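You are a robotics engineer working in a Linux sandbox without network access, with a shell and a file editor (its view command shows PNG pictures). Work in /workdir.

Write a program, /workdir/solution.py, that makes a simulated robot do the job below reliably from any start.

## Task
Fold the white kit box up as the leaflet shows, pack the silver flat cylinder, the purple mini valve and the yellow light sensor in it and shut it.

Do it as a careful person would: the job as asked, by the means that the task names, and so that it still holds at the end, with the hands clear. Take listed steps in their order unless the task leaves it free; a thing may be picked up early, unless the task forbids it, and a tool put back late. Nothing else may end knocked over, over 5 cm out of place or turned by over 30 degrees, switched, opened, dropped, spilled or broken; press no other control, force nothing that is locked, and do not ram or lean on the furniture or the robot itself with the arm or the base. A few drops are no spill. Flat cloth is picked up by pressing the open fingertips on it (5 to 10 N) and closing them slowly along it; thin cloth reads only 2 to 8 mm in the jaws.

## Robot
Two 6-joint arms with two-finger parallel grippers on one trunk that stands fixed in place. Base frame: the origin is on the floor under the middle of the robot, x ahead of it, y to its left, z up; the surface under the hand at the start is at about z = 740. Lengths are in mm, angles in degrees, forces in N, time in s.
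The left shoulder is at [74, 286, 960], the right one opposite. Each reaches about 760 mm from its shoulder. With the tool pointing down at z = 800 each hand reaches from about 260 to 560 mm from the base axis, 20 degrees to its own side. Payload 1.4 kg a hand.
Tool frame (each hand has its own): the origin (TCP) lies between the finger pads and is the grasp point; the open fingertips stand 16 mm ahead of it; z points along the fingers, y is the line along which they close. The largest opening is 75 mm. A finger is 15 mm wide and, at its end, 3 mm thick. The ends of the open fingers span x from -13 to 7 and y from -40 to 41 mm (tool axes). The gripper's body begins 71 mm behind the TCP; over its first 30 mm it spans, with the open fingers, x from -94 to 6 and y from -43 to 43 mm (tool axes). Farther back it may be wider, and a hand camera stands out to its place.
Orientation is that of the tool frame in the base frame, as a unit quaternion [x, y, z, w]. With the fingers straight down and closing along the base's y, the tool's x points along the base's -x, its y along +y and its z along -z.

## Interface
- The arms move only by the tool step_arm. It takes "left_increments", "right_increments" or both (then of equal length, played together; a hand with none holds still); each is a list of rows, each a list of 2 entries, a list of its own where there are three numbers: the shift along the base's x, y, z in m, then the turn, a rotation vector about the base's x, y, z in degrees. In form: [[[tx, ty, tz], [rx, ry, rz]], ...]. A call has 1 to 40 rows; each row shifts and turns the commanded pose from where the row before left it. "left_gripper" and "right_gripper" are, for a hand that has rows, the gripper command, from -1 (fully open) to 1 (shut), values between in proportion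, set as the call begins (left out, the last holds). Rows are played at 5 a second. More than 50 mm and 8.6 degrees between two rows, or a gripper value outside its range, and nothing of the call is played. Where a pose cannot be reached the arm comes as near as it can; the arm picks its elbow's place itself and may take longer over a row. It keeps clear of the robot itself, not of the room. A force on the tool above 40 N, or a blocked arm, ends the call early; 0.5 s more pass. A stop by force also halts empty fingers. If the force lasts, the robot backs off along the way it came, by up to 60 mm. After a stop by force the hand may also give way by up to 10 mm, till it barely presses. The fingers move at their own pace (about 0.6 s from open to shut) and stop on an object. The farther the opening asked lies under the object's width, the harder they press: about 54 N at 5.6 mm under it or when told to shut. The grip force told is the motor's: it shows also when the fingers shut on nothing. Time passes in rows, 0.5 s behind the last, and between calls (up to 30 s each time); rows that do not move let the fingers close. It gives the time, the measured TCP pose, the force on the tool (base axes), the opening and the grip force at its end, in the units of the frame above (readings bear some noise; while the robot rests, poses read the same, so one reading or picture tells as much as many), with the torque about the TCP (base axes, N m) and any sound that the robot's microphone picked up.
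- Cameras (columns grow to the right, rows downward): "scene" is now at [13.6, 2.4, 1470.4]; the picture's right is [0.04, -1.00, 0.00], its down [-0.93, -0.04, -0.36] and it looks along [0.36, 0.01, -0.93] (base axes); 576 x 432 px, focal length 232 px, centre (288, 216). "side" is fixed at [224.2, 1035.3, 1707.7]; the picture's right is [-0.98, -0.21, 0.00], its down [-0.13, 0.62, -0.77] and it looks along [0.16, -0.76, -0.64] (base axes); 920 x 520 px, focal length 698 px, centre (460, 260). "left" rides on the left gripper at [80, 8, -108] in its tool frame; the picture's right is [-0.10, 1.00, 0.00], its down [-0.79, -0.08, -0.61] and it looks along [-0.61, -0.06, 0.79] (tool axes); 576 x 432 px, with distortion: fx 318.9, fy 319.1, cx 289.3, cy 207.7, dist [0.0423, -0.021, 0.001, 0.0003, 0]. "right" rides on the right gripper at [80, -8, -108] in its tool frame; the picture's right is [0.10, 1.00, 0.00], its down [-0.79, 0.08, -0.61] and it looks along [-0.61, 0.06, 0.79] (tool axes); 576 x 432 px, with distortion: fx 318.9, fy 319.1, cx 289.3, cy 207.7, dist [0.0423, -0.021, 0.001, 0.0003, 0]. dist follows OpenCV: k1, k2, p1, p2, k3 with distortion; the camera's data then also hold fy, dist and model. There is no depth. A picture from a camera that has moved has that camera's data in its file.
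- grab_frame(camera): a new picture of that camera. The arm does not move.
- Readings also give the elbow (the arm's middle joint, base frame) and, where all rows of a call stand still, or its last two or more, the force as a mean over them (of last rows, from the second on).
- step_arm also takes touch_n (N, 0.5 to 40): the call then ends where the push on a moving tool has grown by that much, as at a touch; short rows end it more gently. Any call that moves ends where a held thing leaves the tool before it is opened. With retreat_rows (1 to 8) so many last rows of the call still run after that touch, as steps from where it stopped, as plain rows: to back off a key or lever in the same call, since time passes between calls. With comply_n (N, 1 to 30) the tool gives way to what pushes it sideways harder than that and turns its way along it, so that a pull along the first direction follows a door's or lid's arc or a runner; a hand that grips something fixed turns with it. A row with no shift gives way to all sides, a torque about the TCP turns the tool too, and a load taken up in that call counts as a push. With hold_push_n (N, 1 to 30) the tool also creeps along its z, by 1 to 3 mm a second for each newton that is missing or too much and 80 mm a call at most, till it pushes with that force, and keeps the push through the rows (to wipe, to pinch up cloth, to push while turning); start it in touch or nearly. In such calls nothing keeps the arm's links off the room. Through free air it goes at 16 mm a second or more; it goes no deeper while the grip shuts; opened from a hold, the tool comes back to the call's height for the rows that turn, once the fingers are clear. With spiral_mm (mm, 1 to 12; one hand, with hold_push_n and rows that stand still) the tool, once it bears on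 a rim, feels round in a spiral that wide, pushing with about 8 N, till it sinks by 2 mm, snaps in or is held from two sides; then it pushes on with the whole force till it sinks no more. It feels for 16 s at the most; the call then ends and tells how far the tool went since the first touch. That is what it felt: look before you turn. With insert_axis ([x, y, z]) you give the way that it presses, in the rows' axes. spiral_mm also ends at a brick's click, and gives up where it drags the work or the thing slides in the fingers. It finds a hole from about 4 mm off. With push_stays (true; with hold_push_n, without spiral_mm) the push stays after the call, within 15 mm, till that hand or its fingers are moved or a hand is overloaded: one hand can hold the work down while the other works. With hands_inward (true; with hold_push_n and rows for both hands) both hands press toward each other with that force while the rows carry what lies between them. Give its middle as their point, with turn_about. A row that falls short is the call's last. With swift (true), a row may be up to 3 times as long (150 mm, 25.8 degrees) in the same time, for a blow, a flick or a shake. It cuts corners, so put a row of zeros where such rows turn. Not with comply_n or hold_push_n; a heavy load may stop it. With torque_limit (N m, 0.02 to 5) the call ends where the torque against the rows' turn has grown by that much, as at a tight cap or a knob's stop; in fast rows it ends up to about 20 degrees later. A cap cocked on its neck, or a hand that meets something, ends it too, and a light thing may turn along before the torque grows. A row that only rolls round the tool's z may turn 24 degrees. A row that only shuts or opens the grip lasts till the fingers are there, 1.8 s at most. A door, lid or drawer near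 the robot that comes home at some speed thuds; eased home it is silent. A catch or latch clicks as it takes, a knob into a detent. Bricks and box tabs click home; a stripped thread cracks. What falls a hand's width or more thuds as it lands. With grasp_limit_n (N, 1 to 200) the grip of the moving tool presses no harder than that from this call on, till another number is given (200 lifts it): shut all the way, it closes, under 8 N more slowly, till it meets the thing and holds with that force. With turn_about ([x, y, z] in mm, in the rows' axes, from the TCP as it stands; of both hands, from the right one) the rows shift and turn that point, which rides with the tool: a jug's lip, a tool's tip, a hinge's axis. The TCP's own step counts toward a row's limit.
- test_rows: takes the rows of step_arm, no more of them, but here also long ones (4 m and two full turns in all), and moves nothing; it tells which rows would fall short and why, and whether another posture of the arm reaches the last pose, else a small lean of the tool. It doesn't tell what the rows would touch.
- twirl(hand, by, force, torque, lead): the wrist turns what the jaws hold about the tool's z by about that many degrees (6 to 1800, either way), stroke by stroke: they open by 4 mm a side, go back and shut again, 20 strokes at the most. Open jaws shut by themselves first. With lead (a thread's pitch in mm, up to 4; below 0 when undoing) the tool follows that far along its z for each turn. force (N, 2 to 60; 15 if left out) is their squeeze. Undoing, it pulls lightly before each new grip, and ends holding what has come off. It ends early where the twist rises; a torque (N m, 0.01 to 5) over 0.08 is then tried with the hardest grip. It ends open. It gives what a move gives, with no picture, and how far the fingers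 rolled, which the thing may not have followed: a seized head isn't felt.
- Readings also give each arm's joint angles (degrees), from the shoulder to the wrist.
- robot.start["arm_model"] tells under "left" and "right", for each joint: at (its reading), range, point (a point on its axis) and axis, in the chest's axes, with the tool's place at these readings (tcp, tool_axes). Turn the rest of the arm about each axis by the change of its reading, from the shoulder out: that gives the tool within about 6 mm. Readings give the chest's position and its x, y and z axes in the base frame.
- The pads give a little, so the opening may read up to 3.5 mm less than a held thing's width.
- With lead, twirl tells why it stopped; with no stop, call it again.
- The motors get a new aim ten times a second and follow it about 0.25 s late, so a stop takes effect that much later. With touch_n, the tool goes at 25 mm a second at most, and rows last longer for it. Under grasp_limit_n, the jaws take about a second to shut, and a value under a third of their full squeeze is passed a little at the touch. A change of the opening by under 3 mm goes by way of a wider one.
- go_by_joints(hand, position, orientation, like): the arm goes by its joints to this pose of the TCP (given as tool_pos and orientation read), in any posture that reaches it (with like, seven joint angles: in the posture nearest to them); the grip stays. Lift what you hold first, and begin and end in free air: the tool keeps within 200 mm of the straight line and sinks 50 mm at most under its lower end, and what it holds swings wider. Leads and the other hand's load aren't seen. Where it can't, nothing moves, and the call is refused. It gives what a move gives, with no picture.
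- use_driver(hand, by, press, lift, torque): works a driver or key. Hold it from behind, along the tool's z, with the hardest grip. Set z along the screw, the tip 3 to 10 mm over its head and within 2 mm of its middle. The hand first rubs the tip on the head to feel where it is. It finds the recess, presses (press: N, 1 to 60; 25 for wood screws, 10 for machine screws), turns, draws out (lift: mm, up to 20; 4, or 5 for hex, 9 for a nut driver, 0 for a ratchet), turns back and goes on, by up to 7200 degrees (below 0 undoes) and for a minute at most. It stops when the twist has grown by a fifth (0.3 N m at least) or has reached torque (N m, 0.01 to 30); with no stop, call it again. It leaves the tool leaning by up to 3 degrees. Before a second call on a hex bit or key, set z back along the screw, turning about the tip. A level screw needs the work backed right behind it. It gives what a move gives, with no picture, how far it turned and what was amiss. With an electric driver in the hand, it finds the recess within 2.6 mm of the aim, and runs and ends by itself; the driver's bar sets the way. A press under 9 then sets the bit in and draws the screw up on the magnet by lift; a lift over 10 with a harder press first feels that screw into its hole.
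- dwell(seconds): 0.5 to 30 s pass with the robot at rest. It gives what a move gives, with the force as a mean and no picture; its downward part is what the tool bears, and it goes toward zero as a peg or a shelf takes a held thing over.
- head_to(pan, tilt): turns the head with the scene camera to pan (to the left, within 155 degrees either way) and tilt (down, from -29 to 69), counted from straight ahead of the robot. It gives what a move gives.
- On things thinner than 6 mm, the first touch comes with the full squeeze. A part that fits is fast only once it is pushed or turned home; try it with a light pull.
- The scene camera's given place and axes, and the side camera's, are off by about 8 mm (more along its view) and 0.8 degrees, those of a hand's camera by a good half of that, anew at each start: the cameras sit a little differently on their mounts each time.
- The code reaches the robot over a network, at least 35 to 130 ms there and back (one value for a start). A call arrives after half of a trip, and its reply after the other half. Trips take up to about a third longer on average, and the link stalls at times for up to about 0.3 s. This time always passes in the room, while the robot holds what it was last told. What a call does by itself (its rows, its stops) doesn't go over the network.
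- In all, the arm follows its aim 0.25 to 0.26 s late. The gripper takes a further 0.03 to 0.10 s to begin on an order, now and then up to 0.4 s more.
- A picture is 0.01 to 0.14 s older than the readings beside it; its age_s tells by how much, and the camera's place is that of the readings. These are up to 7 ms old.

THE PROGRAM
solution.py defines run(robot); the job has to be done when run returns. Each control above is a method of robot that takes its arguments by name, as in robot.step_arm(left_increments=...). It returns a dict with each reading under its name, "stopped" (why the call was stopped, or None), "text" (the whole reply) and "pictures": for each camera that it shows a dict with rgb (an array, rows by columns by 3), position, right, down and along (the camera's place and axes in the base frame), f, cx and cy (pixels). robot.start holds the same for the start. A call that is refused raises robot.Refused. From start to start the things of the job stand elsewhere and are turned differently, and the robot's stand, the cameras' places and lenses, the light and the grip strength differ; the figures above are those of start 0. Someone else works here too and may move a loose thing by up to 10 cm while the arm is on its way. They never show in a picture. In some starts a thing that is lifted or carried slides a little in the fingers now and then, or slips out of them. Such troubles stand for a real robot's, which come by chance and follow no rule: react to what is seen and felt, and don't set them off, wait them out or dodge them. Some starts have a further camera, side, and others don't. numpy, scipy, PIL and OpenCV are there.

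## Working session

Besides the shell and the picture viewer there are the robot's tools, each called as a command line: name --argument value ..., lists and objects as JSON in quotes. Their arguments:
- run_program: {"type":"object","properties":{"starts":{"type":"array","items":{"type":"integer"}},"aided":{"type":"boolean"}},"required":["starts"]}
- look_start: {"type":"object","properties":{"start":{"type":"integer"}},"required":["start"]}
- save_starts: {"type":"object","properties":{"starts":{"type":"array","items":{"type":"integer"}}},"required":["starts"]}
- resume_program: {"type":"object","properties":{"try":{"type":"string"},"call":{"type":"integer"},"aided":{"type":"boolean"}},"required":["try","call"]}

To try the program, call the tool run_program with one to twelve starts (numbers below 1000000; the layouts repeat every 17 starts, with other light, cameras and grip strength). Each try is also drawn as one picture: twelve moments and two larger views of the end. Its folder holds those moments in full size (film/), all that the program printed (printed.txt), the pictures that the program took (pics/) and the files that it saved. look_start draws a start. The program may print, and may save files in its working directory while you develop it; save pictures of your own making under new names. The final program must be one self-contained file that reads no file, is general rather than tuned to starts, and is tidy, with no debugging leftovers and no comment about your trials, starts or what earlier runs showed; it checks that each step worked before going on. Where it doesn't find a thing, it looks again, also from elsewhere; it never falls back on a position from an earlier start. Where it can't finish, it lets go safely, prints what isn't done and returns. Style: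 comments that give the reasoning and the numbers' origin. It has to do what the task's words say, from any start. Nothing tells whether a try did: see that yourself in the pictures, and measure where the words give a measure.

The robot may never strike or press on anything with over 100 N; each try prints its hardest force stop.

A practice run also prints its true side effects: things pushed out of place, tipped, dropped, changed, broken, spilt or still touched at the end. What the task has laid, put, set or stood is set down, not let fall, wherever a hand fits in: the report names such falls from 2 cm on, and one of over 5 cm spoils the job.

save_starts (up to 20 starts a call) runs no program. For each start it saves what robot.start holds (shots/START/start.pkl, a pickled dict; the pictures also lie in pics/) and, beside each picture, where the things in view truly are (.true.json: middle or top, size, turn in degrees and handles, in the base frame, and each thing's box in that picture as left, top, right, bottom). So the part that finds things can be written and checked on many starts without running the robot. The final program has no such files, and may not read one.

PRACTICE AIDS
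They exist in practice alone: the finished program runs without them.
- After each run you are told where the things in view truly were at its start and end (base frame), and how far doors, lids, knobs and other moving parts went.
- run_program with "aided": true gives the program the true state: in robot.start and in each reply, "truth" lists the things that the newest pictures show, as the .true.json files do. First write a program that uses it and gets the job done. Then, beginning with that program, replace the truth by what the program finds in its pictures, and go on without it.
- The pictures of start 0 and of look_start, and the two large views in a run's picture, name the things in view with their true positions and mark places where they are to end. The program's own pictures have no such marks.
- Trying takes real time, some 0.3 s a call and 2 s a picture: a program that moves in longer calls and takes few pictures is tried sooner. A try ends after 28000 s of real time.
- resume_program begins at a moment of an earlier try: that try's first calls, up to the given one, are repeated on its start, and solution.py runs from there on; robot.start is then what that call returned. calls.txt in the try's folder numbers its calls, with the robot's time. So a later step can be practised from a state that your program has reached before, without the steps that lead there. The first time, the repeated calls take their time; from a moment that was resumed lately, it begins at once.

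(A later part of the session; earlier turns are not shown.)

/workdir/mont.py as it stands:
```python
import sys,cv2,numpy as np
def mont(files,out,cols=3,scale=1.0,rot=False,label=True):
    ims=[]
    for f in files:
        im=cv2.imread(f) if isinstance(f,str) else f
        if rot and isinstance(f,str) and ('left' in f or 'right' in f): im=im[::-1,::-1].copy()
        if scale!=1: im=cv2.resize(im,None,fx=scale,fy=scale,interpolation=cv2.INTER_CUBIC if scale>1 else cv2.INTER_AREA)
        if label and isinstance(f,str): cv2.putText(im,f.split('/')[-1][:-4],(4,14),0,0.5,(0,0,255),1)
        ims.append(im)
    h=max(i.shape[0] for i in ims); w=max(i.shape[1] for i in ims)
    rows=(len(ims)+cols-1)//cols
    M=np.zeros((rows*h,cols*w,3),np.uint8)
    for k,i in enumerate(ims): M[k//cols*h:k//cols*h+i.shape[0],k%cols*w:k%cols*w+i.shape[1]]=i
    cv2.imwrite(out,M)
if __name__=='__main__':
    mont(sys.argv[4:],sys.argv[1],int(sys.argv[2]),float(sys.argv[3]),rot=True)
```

```bash
cd /workdir; sed -n 330,620p src/7_fold.py; cat hooks.py
```

```text
        self.pin_for_lid()
        arm.use([1, 20, TIP])
        start = np.array([self.box.angle[name] for name in ('back', 'lid', 'flap')])

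        def on_flap(angles, v, w=0):
            return self.box.bent(dict(zip(('back', 'lid', 'flap'), angles))).spot('flap', [25, v, w])

        def under(angles, short=0):
            R = self.box.R @ rot_x(-50) @ DOWN
            return on_flap(angles, 323.5, -1.5)[0] + 17 * R[:, 2] + short * self.box.R[:, 1], R

        def held(*angles, short=0, pull=0):
            p, R = on_flap(angles, 303.5 + short)
            return p, R @ END_ON, pull * R[:, 1]

        self.travel('left', under(start, 40), 40, 60)
        rig.move('left', under(start), step=10)
        rig.move('left', *[under(start + t * ([20, 22, 0] - start)) for t in (0.33, 0.67, 1)], step=12)
        arm.use([0, 0, TIP])
        rig.pinch('left', held(20, 22, 0), 40, step=4)
        # A slight pull keeps the strip taut, so that it is the back wall's crease that gives.
        rig.move('left', held(35, 18, -8, pull=2), held(50, 18, -15, pull=2), step=12)
        rig.move('left', *[held(*angles, pull=2) for angles in (
            (60, 18, -22), (70, 18, -30), (80, 19, -38), (91, 22, -48))], step=15)
        rig.move('left', held(80, 20, -38), held(70, 18, -30), held(55, 16, -24), held(42, 14, -18), step=20)
        rig.open('left', 30)
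        rig.move('left', held(42, 14, -18, short=60))
        return self.look_at_lid(*[{'back': back, 'lid': 11, 'flap': -17 * (back > 10)}
                                  for back in (42, 35, 28, 20, 0)])['back'] > 22

    def fold_wing(self, s):
        """Pinch the wing from its outer end and wind it in with the wrist, like an ear."""
        rig, name = self.rig, named('wing', s)
        self.pin_for_lid()
        rig.arms['left'].use([0, 0, TIP])

        def to(angle, short=0, wrist=None):
            p = self.box.bent({name: angle}).spot(name, [119 * s, 251.7 + short, 0])[0]
            R = self.box.bent({name: angle if wrist is None else wrist}).spot(name, ZERO)[1]
            return p, R @ END_ON @ rot_z(90 - 90 * s)

        # Square on the near wing, the gripper's body would meet the robot's plate.
        start = self.box.angle[name]
        wrist = next((a for a in np.arange(max(start, 45 * (s < 0)), start + 60, 3)
                      if joint_room('left', *to(start, 45, a)) > 6), start + 60)
        p, R = to(start, 55, wrist)
        self.travel('left', (p + [40, 0, 50], R), 44, 150)
        rig.move('left', (p, R), to(start, 25, wrist))
        rig.settle('left')
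        rig.move('left', to(start, 0, wrist), step=10)
        rig.pinch('left', to(wrist), 40)
        rig.move('left', *[to(a) for a in np.linspace(wrist, 152, 13)[1:]], turn=7)
        rig.dwell(20)
        rig.move('left', *[to(a) for a in np.linspace(152, 90, 6)[1:]], turn=7)
        rig.open('left', 25)
        rig.move('left', to(90, 110))
        # Only a square wing finds its way in between the sides.
        return self.look_at_lid(*[{name: a} for a in (90, 70, 45, start)])[name] > 78

    def fold_flap(self):
        """Fold the flap only a little past square: its spring is what will keep the lid shut."""
        rig = self.rig
        self.pin_for_lid()
        rig.arms['left'].use([0, 0, TIP])
        start, back = self.box.angle['flap'], self.box.angle['back']

        def to(flap, back, short=0):
            p, R = self.box.bent({'flap': flap, 'back': back}).spot('flap', [-10, 303.5 + short, 0])
            return p, R @ rot_z(18) @ END_ON    # askew, to keep the wrist within its range

        self.travel('left', to(start, back, 55), 44, 150)
        rig.move('left', to(start, back, 35))
        rig.settle('left')
        rig.move('left', to(start, back), step=10)
        rig.pinch('left', to(start, back), 40)
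        # The lid is let down meanwhile, or the hand would end up over the other one.
        rig.move('left', *[to(a, np.interp(a, [30, 98], [back, 12]))
                           for a in np.linspace(start, 98, 12)[1:]], turn=7)
        rig.dwell(5)
        rig.move('left', *[to(*each) for each in np.linspace([98, 12], [55, 28], 5)[1:]], turn=7)
        rig.open('left', 30)
        rig.move('left', to(55, 28, 45))
        self.park('left')
        return self.look_at_lid(*[{'back': b, 'flap': f} for b, f in (
            (28, 52), (22, 52), (34, 52), (28, 25), (back, start))])['flap'] > 35

    def push_lid(self):
        """Push the lid over from behind until the wings have entered and the flap hangs over the
        front wall. The right hand holds the front wall down until the flap needs its place."""
        rig = self.rig
        self.park('left')
        self.look_at_lid()
        self.pin('right', -10, -74, rot_y(-15) @ rot_x(42) @ DOWN, 10, 48)
        rig.arms['left'].use([1, 0, TIP])
        start = self.box.angle['back'], self.box.angle['lid']

        def to(back, lid, r, push=0, short=0):
            p, R = self.box.bent({'back': back, 'lid': lid}).spot('lid', [10, 129.6 + r, -3.5 - short])
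            pitch = np.interp(back + lid, [35, 60, 115, 152], [8, 20, 40, 50])
            return p, self.box.R @ rot_x(pitch - 90) @ DOWN, push * R[:, 2]

        p, R, _ = to(*start, 110, short=15)
        self.travel('left', (p - 110 * R[:, 2] + 70 * UP, R), 0, 150)
        rig.move('left', (p - 90 * R[:, 2], R), (p, R))
        rig.settle('left')
        way = ((45, 14, 97, 1.3), (55, 16, 90, 1.5), (65, 17, 82, 1.7), (78, 20, 76, 2), (90, 24, 75, 2.3))
        rig.move('left', to(*start, 110), *[to(*each) for each in way if sum(each[:2]) > sum(start)], step=12)
        rig.move('left', to(90, 32, 76, 2.7), to(90, 40, 77, 3), to(90, 48, 78, 3), to(90, 54, 78, 3), step=6)
        p, R = rig.arms['right'].aim
        self.pins.pop('right')
        rig.move('right', (p, R), (p + self.box.R @ [0, -40, 25], R), (p + self.box.R @ [0, -60, 70], R))
        rig.move('left', to(90, 62, 78, 3), step=5)
        self.expect({'back': 90, 'lid': 62})

    def shut(self):
        """Tuck the flap in behind the front wall and press the lid level."""
        rig, right, left = self.rig, self.rig.arms['right'], self.rig.arms['left']
        self.push_lid()
        offset = ZERO

        def to(v, z, push=0, press=0, lean=0):
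            return self.at([0, v, z] + offset, rot_x(lean) @ DOWN, [0, push, -press])

        # The right hand's inner finger takes over the lid, with the outer one before the flap.
        right.use([1, -30, TIP])
        rig.swing('right', to(-105, 160), 60)
        rig.move('right', to(-101, 125, lean=4))
        rig.settle('right')
        rig.move('right', to(-99, 102, 0, 1.3, 4), step=6)
        # The left fingers stand behind the back wall, or the light box would slide off the push.
        p, R = left.aim
        left.use([-5, 0, TIP])
        rig.move('left', left.aim, (p + self.box.R @ [0, 50, 25], R), (self.at([0, 120, 90])[0], R))
        R = tool(-90, 41)
        rig.swing('left', self.at([0, 120, 50], R), 50)
        for v, z, step in ((96, 16, 25), (88, 11, 4)):
            rig.move('left', self.at([0, v, z], R), step=step)
            rig.settle('left')
        rig.move('left', self.at([0, 88, 7.5], R, -4 * UP), self.at([0, 88, 7.5], R, [0, -2, -15]), step=4)
        offset = np.array([0, np.clip(self.where('left')[1] - 88, -4, 4), 0])
        # The outer pad folds the flap back until it lies flat on it, its edge over the opening.
        rig.move('right', to(-90, 95, 0, 1.3, 4), to(-85, 89, 0.5, 1.4, 4), step=5)
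        rig.move('right', to(-78, 87, 4, 2.2, 3), to(-70, 85, 7, 2.8, 2), to(-61, 84, 9, 3.3), step=3)
        # The pads don't slide on card, so hand, flap and lid turn as one about the lid's hinge.
        hinge, (p, R) = self.at([0, 86, 49.5])[0], right.aim
        turn = self.box.R @ rot_x(np.degrees((self.where('right')[2] - 60) / 140)) @ self.box.R.T
        p = np.r_[p[:2], right.tip()[0][2]]
        rig.move('right', (hinge + turn @ (p - hinge), turn @ R, turn @ right.force), step=3, turn=1.5)
        # The flap's edge is inside. The outer finger lets go, and the inner one presses on.
        right.use([1, 30, TIP])
        p, R = right.tip()
        right.use([1, 37.5, TIP])
        right.aim = (p + 7.5 * R[:, 1], R)
        rig.move('right', (p, R, -2.4 * UP), gap=75, step=2, wait=3)
        R = self.box.R @ rot_x(-3) @ DOWN
        rig.move('right', (p, R, -3 * UP), turn=3)
        for push in (6, 9, 12, 15):
            rig.move('right', (np.r_[p[:2], TABLE + 51], R, -push * UP), step=3)
            if self.where('right')[2] < 52:
                break
        self.rise('right', 120)
        self.rise('left', 120)
        self.expect({'lid': 90, 'flap': 90})
        self.park()
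        rig.dwell(5)
        return self.look_at_lid({}, *[dict(zip(('back', 'lid', 'flap'), angles)) for angles in (
            (88, 75, 95), (60, 40, 65), (50, 30, 60), (40, 25, 60))])['lid'] > 84

    def choose_places(self):
        """Where the box is to lie for the tray's folds, and where for the lid's.

        Nearer than x = 368 the hands meet the robot's plate, and beyond 385 the far side is out
        of reach. A fingertip needs 17 mm of table beside the near side, or else none at all. The
        box is turned and moved from there only as far as it takes to keep off the leaflet.
        """
        edge = self.table.edge
        x = max(368, edge + 157) if edge <= 228 else np.clip(edge + 85, 364, 376)

        def best(places, outermost):
            def merit(place):
                box = Box(*place)
                clear = self.table.clearance(np.array([box.at(p)[0] for p in outermost]))
                return min(clear, 18) - length((place - places[0]) * [0.3, 0.1, 1])
            return max(places, key=merit)

        # The outermost points are the blank's far corners and those of the hands at work there.
        self.work_place = best(np.array(list(product([x], (-65, -80, -95), (0, 2, 4, 6)))),
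                               [[128, 261, 0], [128, 180, 0], [140, 120, 0], [165, -15, 10]])
        self.lid_place = best(np.array(list(product((404, 401, 398), [-103], [16]))), [[203, 175, 90]])

    def steps(self):
        """(what is to be done, the step, its arguments, how often it may be tried)"""
        yield 'finding the blank', self.begin, (), 2
        yield 'calibrating the arms', self.calibrate, (self.first_sights,), 3
        self.choose_places()
        yield 'clearing the way', self.clear_the_way, (), 12
        yield 'sliding the blank into reach', self.slide, (self.work_place,), 7
        yield 'calibrating the arms', self.calibrate, (self.working_sights,), 3
        for s in (1,) if self.overhangs() else (-1, 1):
            yield 'folding the sides up', self.loosen_side, (s,), 3
        for s in (1, -1):
            yield 'folding the sides up', self.fold_side, (s,), 3
        for hand, s in (('right', -1), ('right', 1), ('left', 1), ('left', -1)):
            yield 'folding the ears in', self.fold_ear, (hand, s), 3
        yield 'folding the front wall up', self.loosen_front, (), 4
        yield 'folding the front wall up', self.raise_front, (), 3
        yield 'locking the inner wall', self.roll_front, (), 4
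        yield 'raising the lid', self.shift_tray, (), 3
        yield 'raising the lid', self.loosen_lid, (), 4
        yield 'raising the lid', self.raise_lid, (), 3
        for s in (1, -1):
            yield 'folding the wings in', self.fold_wing, (s,), 3
        yield 'folding the flap in', self.fold_flap, (), 3
        for name in PARTS:
            yield f'packing the {name}', self.pack, (name,), 8
        yield 'shutting the lid', self.shut, (), 4

    def begin(self):
        self.find_blank()
        if abs(self.box.place[2]) > 90:
            self.rig.mirror()
            self.head = None
            self.box = None
            self.find_blank()
        return True

    def let_go(self):
        """Free both hands without pulling on the card, and take them away."""
        rig = self.rig
        for arm in rig.arms.values():
            arm.let_rest()
        if self.held:
            hand, _, _, (p, R), gap = self.held
            if abs(rig.arms[hand].gap - gap) < 8:
                self.put(p, R, self.safe_height())
            self.held = None
        for hand, arm in rig.arms.items():
            p, R = arm.aim
            if hand not in self.pins and p[2] < TABLE + self.safe_height():
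                rig.open(hand, min(arm.gap + 16, 75))
                back = next((d for d in (55, 35, 15) if joint_room(hand, p - d * R[:, 2], R, arm.point) > 1), 0)
                rig.move(hand, (p - back * R[:, 2], R), step=12)
        self.park()

    def attempt(self, step, arguments, tries):
        upset = False
        for _ in range(tries):
            try:
                if upset:
                    self.let_go()
                    if self.box:
                        self.find_box()
                    upset = False
                if step(*arguments):
                    return True
            except Setback as setback:
                print(f'Beginning the step anew: {setback}.')
                upset = True
        return False


END_ON = np.array([[-1, 0, 0], [0, 0, -1], [0, -1, 0.0]])   # fingers toward -v, astride the card


def run(robot):
    job = Job(robot)
    for what, *step in job.steps():
        if not job.attempt(*step):
            print(f'Not done: {what}, and all that comes after it.')
            break
    for _ in range(3):
        try:
            return job.let_go()
        except Setback as setback:
            print(f'The hands are not clear yet: {setback}.')


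# ============ development hooks ============
import base64, inspect, pickle, traceback, builtins, re
np.set_printoptions(precision=1, suppress=True, linewidth=250)
_log = open('log.txt', 'w')
def print(*a):
    _log.write(re.sub(r'\[ +', '[', re.sub(' +', ' ', ' '.join(str(x) for x in a))) + '\n'); _log.flush()
TRUE = {'back wall': 'back', 'lid': 'lid', 'lid flap': 'flap', 'front wall': 'front', 'wall top': 'top', 'inner wall': 'inner'}
for _k, _s in (('right', '+'), ('left', '-')):
    TRUE.update({_k + ' side': 'side' + _s, _k + ' front ear': 'front ear' + _s, _k + ' back ear': 'back ear' + _s, _k + ' lid wing': 'wing' + _s})
class Spy:
    def __init__(s, robot, n=0): s.r, s.n, s.start, s.Refused, s.truth, s.last = robot, n, robot.start, robot.Refused, {}, None
    def __getattr__(s, name):
        def call(**k):
            r = getattr(s.r, name)(**k); s.n += 1
            if name == 'test_rows': return r
            s.last = r; s.truth = {t['name']: t for t in r.get('truth') or []}; return r
        return call
PROBE = False
class D: job = spy = None; pics = []; told = {}; depth = 0
def truth():
    m = isinstance(D.job.rig.robot, Mirror); out = {}
    for n, t in D.spy.truth.items():
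        if 'now' in t:
            k = TRUE.get(n[14:])
            if k: out[k.translate(str.maketrans('+-', '-+')) if m else k] = round(t['now'])
        elif n == 'white kit box' or n in PARTS:
            x, y, z = t['centre']; yaw = t['yaw']
            if m: y, yaw = -y, wrap(180 - yaw)
            out['box' if n[0] == 'w' else n.split()[-1]] = (round(x), round(y), round(yaw), round(z - 740)) + (('tilt', t['tilt']) if t.get('tilt') else ())
    return out
def news():
    t = truth(); ch = {k: v for k, v in t.items() if k not in D.told or (v != D.told[k] if isinstance(v, tuple) else abs(v - D.told[k]) > 1)}; D.told.update(ch)
    return ' '.join(f"{k.replace(' ', '_')}={str(v).replace(' ', '')}" for k, v in ch.items())
def caller():
    f = inspect.currentframe().f_back.f_back; names = []
    while f:
        if f.f_code.co_name in dir(Job) and f.f_code.co_name not in ('attempt',) and not f.f_code.co_name.startswith('_'): names.append((f.f_code.co_name, f.f_lineno))
        f = f.f_back
    return '/'.join(n for n, _ in names[::-1][:2]) + (f':{names[-1][1]}' if names else '')
_play = Rig.play
def play(s, plans, *a, **k):
    try: _play(s, plans, *a, **k)
    finally:
        j = D.job; out = []
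        for h in plans:
            arm = s.arms[h]; p = arm.tip()[0]; R = j.box.R if j.box else np.eye(3)
            out.append(f"{h[0]}{np.round(j.box.local(p) if j.box else p).astype(int)} e{np.round((p - arm.aim[0]) @ R).astype(int)} F{np.round(arm.load @ R).astype(int)} g{arm.gap:.0f}")
        known = ('stops so far', 'time', 'left_', 'right_', 'chest', 'head pan', 'left joints allow', 'right joints allow')
        extra = [l[:200] for l in D.spy.last['text'].split('\n') if l and not l.startswith(known)] if D.spy.last else []
        if PROBE:
            for h in plans:
                p, R, _ = forward(h, s.arms[h].command); P = hand_points(round(s.arms[h].gap)) @ R.T + p
                d = np.hypot(np.hypot(np.maximum(P[:, 0] - 160, 0), np.maximum(abs(P[:, 2] - 841) - 25, 0)), np.maximum(abs(P[:, 1]) - 435, 0)).min()
                if d < 32:
                    t = D.spy.test_rows(**{(OTHER[h] if isinstance(s.robot, Mirror) else h) + '_increments': [[[-0.004, 0, 0], [0, 0, 0]]] * 9})['text']; out.append(f'PLATE {d:.0f} ' + t[:150].replace('\n', '|'))
        print(' ', D.spy.n, caller(), *out, news(), *(['NOTE', extra] if extra else []))
Rig.play = play
_picture = Rig.picture
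def picture(s, camera):
    v = _picture(s, camera); j = D.job; real = list(D.spy.last['pictures'].values())[0]
    pic = s.robot.picture(real) if isinstance(s.robot, Mirror) else real
    D.pics.append(dict(n=D.spy.n, cam=camera, tag=caller(), pic={**pic, 'rgb': cv2.imencode('.png', np.ascontiguousarray(pic['rgb']))[1]}, view=v, truth=truth(), box=j.box and (j.box.place, dict(j.box.angle))))
    return v
Rig.picture = picture
_look = Bench.look
def look(s, camera, *g):
    before = s.box.place
    try: return _look(s, camera, *g)
    finally:
        t = truth(); h = sorted({n for x in g for n in x}); D.pics[-1].update(guesses=g, result=(s.box.place, dict(s.box.angle)))
        print(' ', D.spy.n, 'LOOK', camera, 'd', s.box.place - before, 'err', s.box.place - t['box'][:3] if 'box' in t else '?', *[f'{n}={s.box.angle[n]:.0f}({t.get(n)})' for n in h], D.fit, news())
Bench.look = look
_fit = View.fit
def fit(s, *a, **k):
    f = _fit(s, *a, **k)
    if getattr(D, 'fitview', None) is not s or f.support > D.best: D.fitview, D.best, D.fit = s, f.support, f'{len(f.hits)}/{len(f.sought)}'
    return f
View.fit = fit
_part = View.find_part
def find_part(s, name, *a, **k):
    p = _part(s, name, *a, **k); print(' ', D.spy.n, 'PART', name, p, truth().get(name.split()[-1])); return p
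View.find_part = find_part
_adjust = Bench.adjust
def adjust(s):
    _adjust(s); z = np.hstack([a.misfit(a.errors, s.lies) for a in s.rig.arms.values()]); print(' ', D.spy.n, 'SIGHT', D.fit, 'chi', round((z**2).sum()), len(z), s.box.place, news())
Bench.adjust = adjust
CLASSES = {c.__name__: c for c in (Job, Rig, Arm, Box, Table, View, Mirror)}
def freeze(x):
    if isinstance(x, Spy): return ('@spy',)
    if isinstance(x, type): return None
    if isinstance(x, Mirror): return ('@mirror',)
    if isinstance(x, View): return ('@', 'View', {k: v for k, v in x.__dict__.items() if k in ('p', 'R', 'focal', 'centre', 'distortion')})
    if type(x).__name__ in CLASSES: return ('@', type(x).__name__, freeze(x.__dict__))
    if isinstance(x, dict): return {k: freeze(v) for k, v in x.items()}
    if isinstance(x, np.ndarray) and x.size > 50000 and x.dtype == np.float32: return np.uint8(np.clip(x, 0, 255))
    return x
def thaw(x):
    if isinstance(x, tuple) and x and isinstance(x[0], str):
        if x[0] == '@spy': return D.spy
        if x[0] == '@mirror': m = Mirror.__new__(Mirror); m.robot = D.spy; return m
        if x[0] == '@': o = CLASSES[x[1]].__new__(CLASSES[x[1]]); o.__dict__ = thaw(x[2]); return o
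    if isinstance(x, dict): return {k: thaw(v) for k, v in x.items()}
    if isinstance(x, np.ndarray) and x.size > 50000 and x.dtype == np.uint8: return np.float32(x)
    return x
import zlib
def run(robot):
    skip = 0
    if RESUME:
        skip, n, state = pickle.loads(zlib.decompress(base64.b64decode(RESUME))); D.spy = Spy(robot, n); D.job = thaw(state); D.job.rig.refused = robot.Refused
    else: D.spy = Spy(robot); D.job = Job(D.spy)
    job = D.job; count = [0]; real = Job.attempt
    def attempt(s, step, arguments, tries):
        k = count[0]; count[0] += 1
        if k < skip: return True
        if k >= STOP_AT: return False
        open(f'ck_{k}.pkl', 'wb').write(zlib.compress(pickle.dumps((k, D.spy.n, freeze(job)))))
        name = step.__name__ + str([a for a in arguments if isinstance(a, (str, int))] or '')
        def logged(*a):
            print('STEP', k, name, 'call', D.spy.n); ok = step(*a); print('DONE' if ok else 'FAILED', k, name); return ok
        return real(s, logged, arguments, tries)
    Job.attempt = attempt
    try: _run(robot, job)
    except Exception: print(traceback.format_exc())
    finally:
        for e in D.pics: v = e.pop('view'); e['pose'] = (v.p, v.R, v.pivot)
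        pickle.dump(D.pics, open('log.pkl', 'wb')); print('END', D.spy.n, truth())
```

```bash
cd /workdir; cat dv.py ov.py t4.py; ls runs | tail -20; du -sh runs; df -h /workdir | tail -1
```

```text
import glob,sys,pickle,time
for _f in sorted(glob.glob('/workdir/src/[1-3]*.py')): exec(compile(open(_f).read(),_f,'exec'))
np.set_printoptions(precision=1,suppress=True,linewidth=200)
from mont import mont
"""ov.py RUN n... : pictures with the fitted (green) and true (red) outlines; env RAW=1 for none, Z=zoom"""
from dv import *
import os
def load(run): return {e['n']:e for e in pickle.load(open(glob.glob(f'/workdir/runs/{run}*/log.pkl')[0],'rb'))}
def view(e):
    v=View({**e['pic'],'rgb':cv2.imdecode(e['pic']['rgb'],1)}); v.p,v.R,v.pivot=e['pose']; return v
def rgb(e): return cv2.imdecode(e['pic']['rgb'],1)[...,::-1].copy()
def true_box(e):
    t=e['truth']; a=dict(e['box'][1]); a.update({k:v for k,v in t.items() if k in NAMES}); return Box(*(t['box'][:3] if 'box' in t else e['box'][0]),a)
def draw(im,v,box,col,z=1):
    n,px,_=v.visible_rim(box)
    for x in px: cv2.circle(im,tuple(np.int32((x+.5)*z)),1,col,-1)
if __name__=='__main__':
    L=load(sys.argv[1]); ims=[]
    for n in map(int,sys.argv[2:]):
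        e=L[n]; v=view(e); im=rgb(e); z=float(os.environ.get('Z',1)); im=cv2.resize(im,None,fx=z,fy=z,interpolation=cv2.INTER_CUBIC)
        if 'result' in e and not os.environ.get('RAW'): draw(im,v,Box(*e['result'][0],e['result'][1]),(0,200,0),z)
        if e['cam']=='scene' and z>1: c=v.project(Box(*e['box'][0]).at([0,60,40])[0])*z; im=cv2.getRectSubPix(im,(576,432),tuple(map(float,c)))
        ims.append(im)
    mont(ims,'v/a.png',min(len(ims),int(os.environ.get('C',3))))
from ov import *
L=load(sys.argv[1]); ims=[]
for n in map(int,sys.argv[2:]):
    e=L[n]; v=view(e); f=v.fit(true_box(e),(8,5,3),[6,6,1.5,.3,.3,2]); z=2 if e['cam']!='scene' else 3.5; im=cv2.resize(rgb(e),None,fx=z,fy=z,interpolation=cv2.INTER_CUBIC)
    num,px,_=v.visible_rim(f.box)
    for k,x in zip(num,px): cv2.circle(im,tuple(np.int32((x+.5)*z)),2,(0,200,0) if k in f.hits else (0,0,255),-1)
    print(n,len(f.hits),len(f.sought),f.box.place-true_box(e).place); ims.append(cv2.getRectSubPix(im,(760,600),tuple(map(float,np.clip(np.median(px,0)*z,[380,300],[576*z-380,432*z-300])))))
mont(ims,'v/a.png',2)
054_start1
054_start11
054_start12
054_start14
054_start15
054_start3
054_start4
054_start5
054_start6
054_start7
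054_start8
055_start11
055_start9
056_start11
057_start11
058_start11
059_start11
060_start11
061_start11
061_start9
1.3G	runs
/dev/vda        252G  2.8G   79G   4% /
```

```bash
cd /workdir; ./sm 055; ./sm 061
```

```text
== 055_start11
0 begin@0
1 calibrate@8
2 clear_the_way@27 v28(0,8,5) s28(-2,12,1) c28(21,5,17) v30(-2,9,2) FAILED
2 clear_the_way@45 v48(-9,11,5) s48(-2,11,4) c48(21,5,17)
3 slide@48 FAILED
3 slide@74 FAILED
3 slide@98 FAILED
3 slide@119 FAILED
3 slide@143 FAILED
  Not done: sliding the blank into reach, and all that comes after it.
  END 167 {'box': (361, -69, -5, 1), 'cylinder': (380, -427, -164, 9), 'valve': (412, 504, 31, 9), 'sensor': (374, 413, 38, 9)}
== 055_start9
0 begin@0
1 calibrate@5
2 clear_the_way@24 v25(-22,8,-2) s25(-13,-7,-1) c25(18,16,-17) s27(0,5,-1) s29(0,3,-4) FAILED
2 clear_the_way@43 v46(-22,9,-2) s46(-19,2,-7) c46(18,16,-17) c48(8,2,-2) c50(8,1,-5) FAILED
2 clear_the_way@67 v70(-22,8,-2) s70(-19,2,-7) c70(24,11,19)
3 slide@70
4 calibrate@92
5 loosen_side[-1]@129 |138r side+=0(0) 248/253 |150r side-=9(8) 243/247
6 loosen_side[1]@152 |157r side-=9(8) 234/238 |173r side+=11(10) 268/295
7 fold_side[1]@175 |183r side+=11(10) 249/281 |196r side+=87(87) 152/186
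8 fold_side[-1]@196 |198r side-=13(12) 162/182 |216r side-=85(86) 122/153
9 fold_ear[right, -1]@216 |226r front ear-=-12(-11) side-=85(86) 121/139 |238r front ear-=90(92) side-=88(87) 191/281
10 fold_ear[right, 1]@238 |240r front ear+=-12(-13) side+=88(87) 152/192 |251r front ear+=72(90) side+=88(87) 130/162 FAILED
10 fold_ear[right, 1]@251 |253r front ear+=72(90) side+=88(87) 135/174 |263r front ear+=90(90) side+=88(87) 131/153
11 fold_ear[left, 1]@263 |273l back ear+=-12(-13) side+=92(87) 131/182 |283l back ear+=90(90) side+=87(88) 106/122
12 fold_ear[left, -1]@283 |285l back ear-=-11(-11) side-=87(87) 125/159 |297l back ear-=90(91) side-=87(87) 158/237
13 loosen_front@297 |307r  143/271 |317r front=13(13) 113/229
14 raise_front@317 |326r [-2,-4,-1]front=48(43) inner=16(1) top=22(42) 96/176
15 roll_front@326 click |351r [-3,-5,-1]front=68(90) inner=56(98) top=46(81) 64/147 FAILED
15 roll_front@351 |370r [-4,-6,-1]front=68(90) inner=55(98) top=45(81) 65/144 FAILED
15 roll_front@370 |391r [-4,-5,-1]front=62(90) inner=34(99) top=36(80) 62/143 FAILED
15 roll_front@391 |412r [-5,-5,-1]front=67(90) inner=53(99) top=42(80) 59/144 FAILED
  Not done: locking the inner wall, and all that comes after it.
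   413 let_go:1984 l[10 66 6] e[8 -8 9] F[0 0 -6] g10 box=(368,-78,1,1) NOTE ['stopped in row 2 (left hand): the force on the tool passed its limit at 40 N (the readings are from after the stop); the commanded pose is now the measur
  The hands are not clear yet: stopped in row 2 (left hand): the force on the tool passed its limit at 40 N (the readings are from after the stop); the commanded pose is now the measured one.
  END 420 {'box': (365, -77, 1, 1), 'cylinder': (282, 381, -160, 9), 'valve': (376, -560, -61, 9), 'sensor': (461, -367, -5, 9)}
== 061_start11
0 begin@0
1 calibrate@8
2 clear_the_way@27 v28(1,9,2) s28(-3,11,4) c28(22,7,38) v30(-2,8,2) FAILED
2 clear_the_way@43 v46(-8,11,6) s46(-3,11,7) c46(21,5,17)
3 slide@46 FAILED
3 slide@68
4 calibrate@85
5 loosen_side[1]@122
   125 loosen_side/pin:1470 l[117 -1 11] e[1 -6 8] F[0 1 -21] g0 box=(366,-69,-2,1) NOTE ['stopped in row 9 (right hand): the arm was blocked (hand on something outside); the commanded pose is now the measured one']
  Beginning the step anew: stopped in row 9 (right hand): the arm was blocked (hand on something outside); the commanded pose is now the measured one.
5 loosen_side[1]@130 |138r [1,4,1]side-=-0(0) 228/253 |153r [5,4,0]side+=12(11) 295/304
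6 fold_side[1]@155 |163r [5,6,1]side+=12(11) 253/264 |176r [5,4,1]side+=65(82) 168/216 FAILED
6 fold_side[1]@176 |178r [6,4,0]side+=76(82) 174/214 |186r [3,4,0]side+=86(87) 171/200
7 fold_side[-1]@186 |188r side-=1(1) 166/179 |199r [1,5,1]side-=-0(0) 176/212 FAILED
7 fold_side[-1]@199 |201r [1,4,1]side-=10(0) 145/176 |212r [3,5,1]side-=14(1) 168/213 FAILED
7 fold_side[-1]@212 |214r side-=13(1) 136/176 |227r [3,6,2]side-=15(0) 168/209 FAILED
  Not done: folding the sides up, and all that comes after it.
  END 232 {'box': (366, -68, -2, 1), 'cylinder': (380, -427, -164, 9), 'valve': (430, 484, 27, 9), 'sensor': (374, 413, 38, 9)}
== 061_start9
0 begin@0
1 calibrate@5
2 clear_the_way@24 v25(-22,7,-2) s25(-13,-8,-1) c25(19,15,-11) s27(0,6,-4) s29(0,4,-4) FAILED
2 clear_the_way@41 v44(-23,8,-2) s44(-20,2,-7) c44(18,15,-11) c46(8,1,-2) c48(9,1,-5) FAILED
2 clear_the_way@63 v66(-22,7,-2) s66(-20,2,-7) c66(25,12,10)
3 slide@66 FAILED
3 slide@91
4 calibrate@116
5 loosen_side[-1]@153 |160r side+=0(0) 248/254 |172r side-=9(9) 243/248
6 loosen_side[1]@174 |182r side-=9(9) 238/240 |195r side+=11(11) 248/291
7 fold_side[1]@197 |204r side+=11(11) 220/273 |214r side+=87(87) 145/186
8 fold_side[-1]@214 |216r side-=13(13) 179/193 |227r side-=86(88) 152/172
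9 fold_ear[right, -1]@227 |238r front ear-=-12(-15) side-=86(88) 124/137 |248r front ear-=0(91) side-=89(88) 192/321 FAILED
9 fold_ear[right, -1]@248 |250r front ear-=0(91) side-=89(88) 127/150 |260r front ear-=90(93) side-=92(77) 186/295
10 fold_ear[right, 1]@260 |262r front ear+=-12(-12) side+=88(87) 90/178 |274r front ear+=72(90) side+=87(87) 135/154 FAILED
10 fold_ear[right, 1]@274 |276r front ear+=72(90) side+=87(87) 133/173 |285r front ear+=72(90) side+=87(87) 139/157 FAILED
10 fold_ear[right, 1]@285 |287r front ear+=72(90) side+=87(87) 133/174 |296r front ear+=90(90) side+=87(87) 135/152
11 fold_ear[left, 1]@296 |304l [-4,5,-2]back ear+=-12(-12) side+=92(87) 80/264 |316l back ear+=90(87) side+=86(87) 127/144
12 fold_ear[left, -1]@316 |318l back ear-=-18(-15) side-=94(77) 113/147 |330l back ear-=90(91) side-=89(89) 157/243
13 loosen_front@330 |341r [-4,-1,0] 141/267 |350r front=12(12) 111/232
14 raise_front@350 |359r front=68(44) inner=55(1) top=45(42) 68/149
15 roll_front@359 |378r front=68(24) inner=55(1) top=45(45) 67/151 FAILED
15 roll_front@378 |396r [-4,-5,-1]front=68(24) inner=55(1) top=45(45) 67/151 FAILED
15 roll_front@396 |414r [-4,-4,-1]front=68(24) inner=55(1) top=45(45) 67/149 FAILED
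15 roll_front@414 |433r [-3,-4,-1]front=68(24) inner=55(1) top=45(44) 66/150 FAILED
  Not done: locking the inner wall, and all that comes after it.
  END 438 {'box': (366, -73, 4, 1), 'cylinder': (283, 381, -160, 9), 'valve': (376, -560, -61, 9), 'sensor': (461, -371, -8, 9)}
```

```bash
cd /workdir; RAW=1 Z=1.3 C=2 python3 ov.py 055_start9 251 326 351 283
```

```text
(no output)
```

View /workdir/v/a.png

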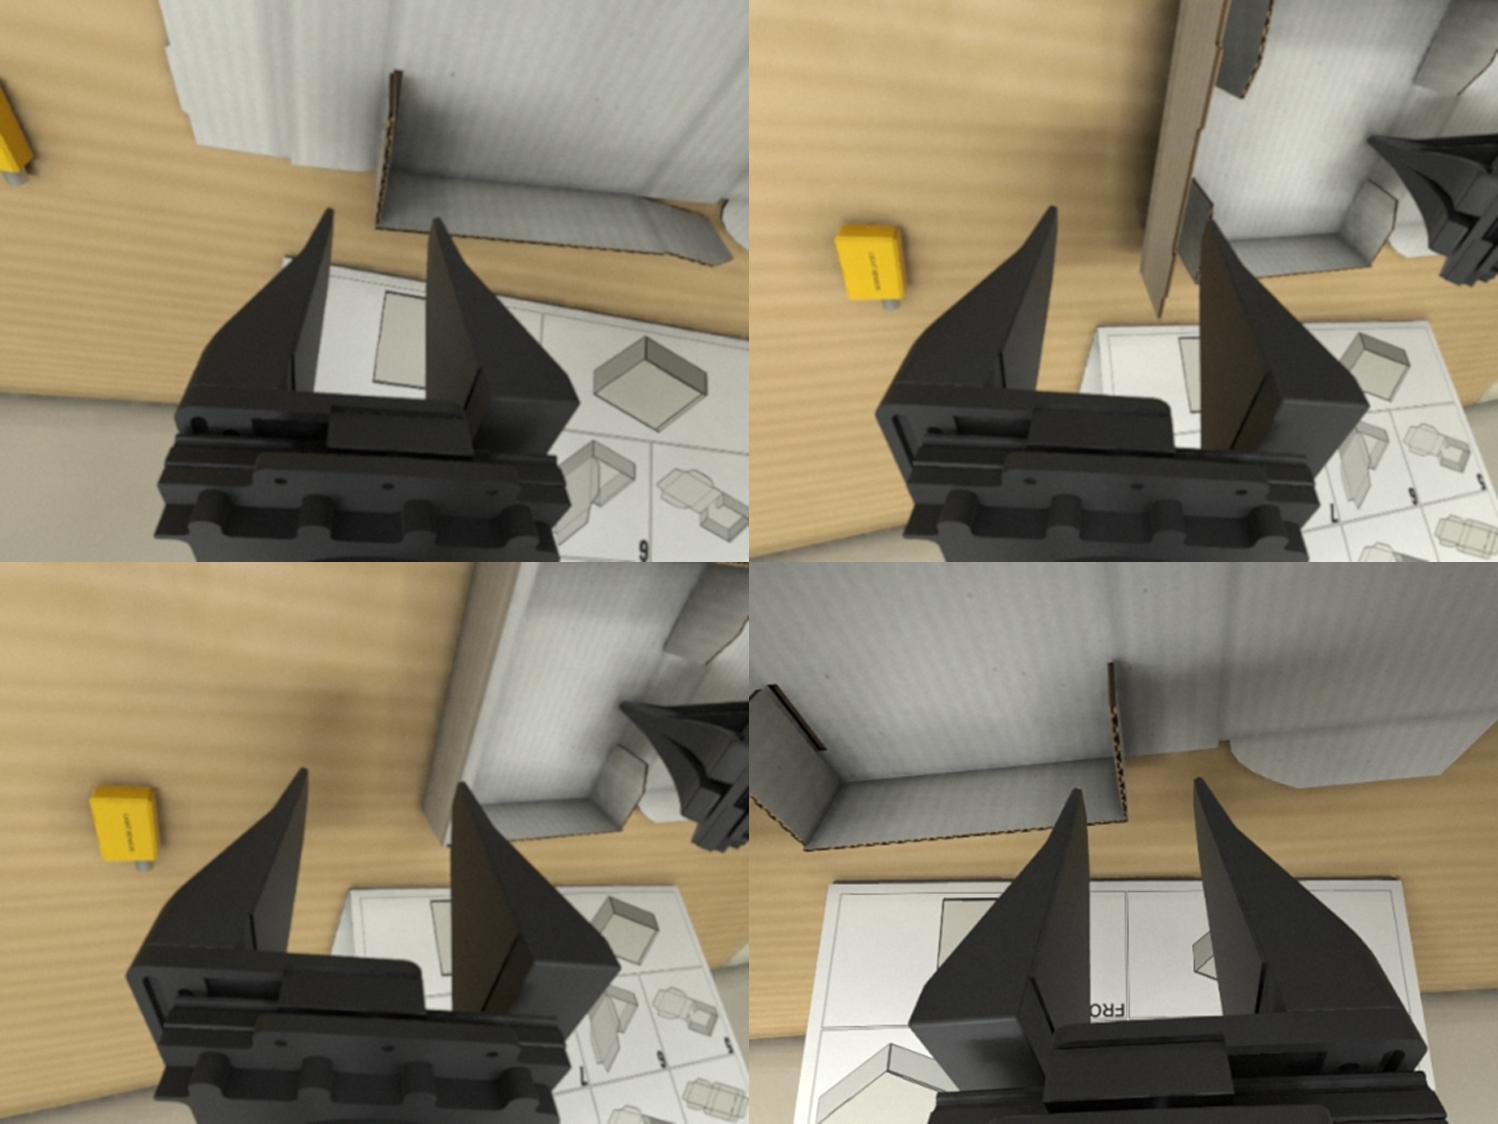

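```bash
cd /workdir; grep -n "" runs/061_start11/log.txt | awk -F: '{$1="";print}' | awk '$1>=122 && $1<=137 || $1>=187 && $1<=197' | cut -c1-260
```

```text
  123 loosen_side/pin 1470 l[116 5 90] e[0 0 0] F[-1 1 1] g0 
  124 loosen_side/pin 1470 l[115 5 15] e[-1 0 1] F[0 0 0] g0 
  125 loosen_side/pin 1470 l[117 -1 11] e[1 -6 8] F[0 1 -21] g0 box=(366,-69,-2,1) NOTE ['stopped in row 9 (right hand)  the arm was blocked (hand on something outside); the commanded pose is now the measured one']
  126 let_go 1990 l[113 5 7] e[0 -1 1] F[0 0 0] g16 
  127 let_go 1992 l[95 34 37] e[-9 3 -16] F[0 1 4] g16 box=(364,-67,-2,2)
  128 let_go/park 1993 l[95 34 113] e[-10 4 -17] F[-1 2 7] g16 
  129 let_go/park 1993 l[-284 634 221] e[-6 2 -9] F[0 0 4] g75 
  131 loosen_side/pin 1470 l[108 9 82] e[-8 4 -8] F[0 0 2] g0 
  132 loosen_side/pin 1470 l[110 9 7] e[-6 4 -7] F[0 0 0] g0 
  133 loosen_side/pin 1470 l[112 7 8] e[-4 2 -6] F[-1 1 5] g0 
  134 loosen_side/pin 1470 l[113 6 9] e[-3 1 -5] F[-1 2 6] g0 
  135 loosen_side/pin 1470 l[112 6 9] e[-4 1 -5] F[-1 2 7] g0 
  136 loosen_side/pin 1470 l[110 4 2] e[-6 -1 -1] F[2 -1 -24] g0 box=(364,-67,-2,1)
  137 loosen_side/over_side 1471 r[-149 -21 86] e[0 -1 1] F[0 0 -1] g56 
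  187 fold_side/over_side 1504 r[-149 -46 86] e[0 -1 1] F[0 0 -2] g56 
  188 LOOK right d [-1.6 -0.6 0.1] err [1.4 3.4 0.3] side-=1(1) 166/179 
  189 fold_side 1518 r[-153 -48 18] e[-4 -3 -4] F[0 0 1] g56 
  190 fold_side 1519 r[-149 -44 23] e[0 1 1] F[0 0 3] g56 
  191 fold_side 1521 r[-153 -53 -3] e[-5 -8 0] F[0 2 -7] g56 side-=-3
  192 fold_side 1522 r[-138 -47 -4] e[0 -2 -1] F[8 1 -2] g57 box=(365,-68,-2,1)
  193 fold_side 1523 r[-93 -24 30] e[43 21 19] F[2 1 -5] g56 box=(366,-68,-2,1) side-=0
  194 fold_side 1529 r[-58 -37 49] e[35 8 7] F[0 0 1] g56 
  195 fold_side 1530 r[-37 -50 23] e[24 -5 -2] F[0 1 1] g56 
  197 fold_side 1532 r[-105 -44 46] e[4 1 2] F[0 0 -2] g56 
```

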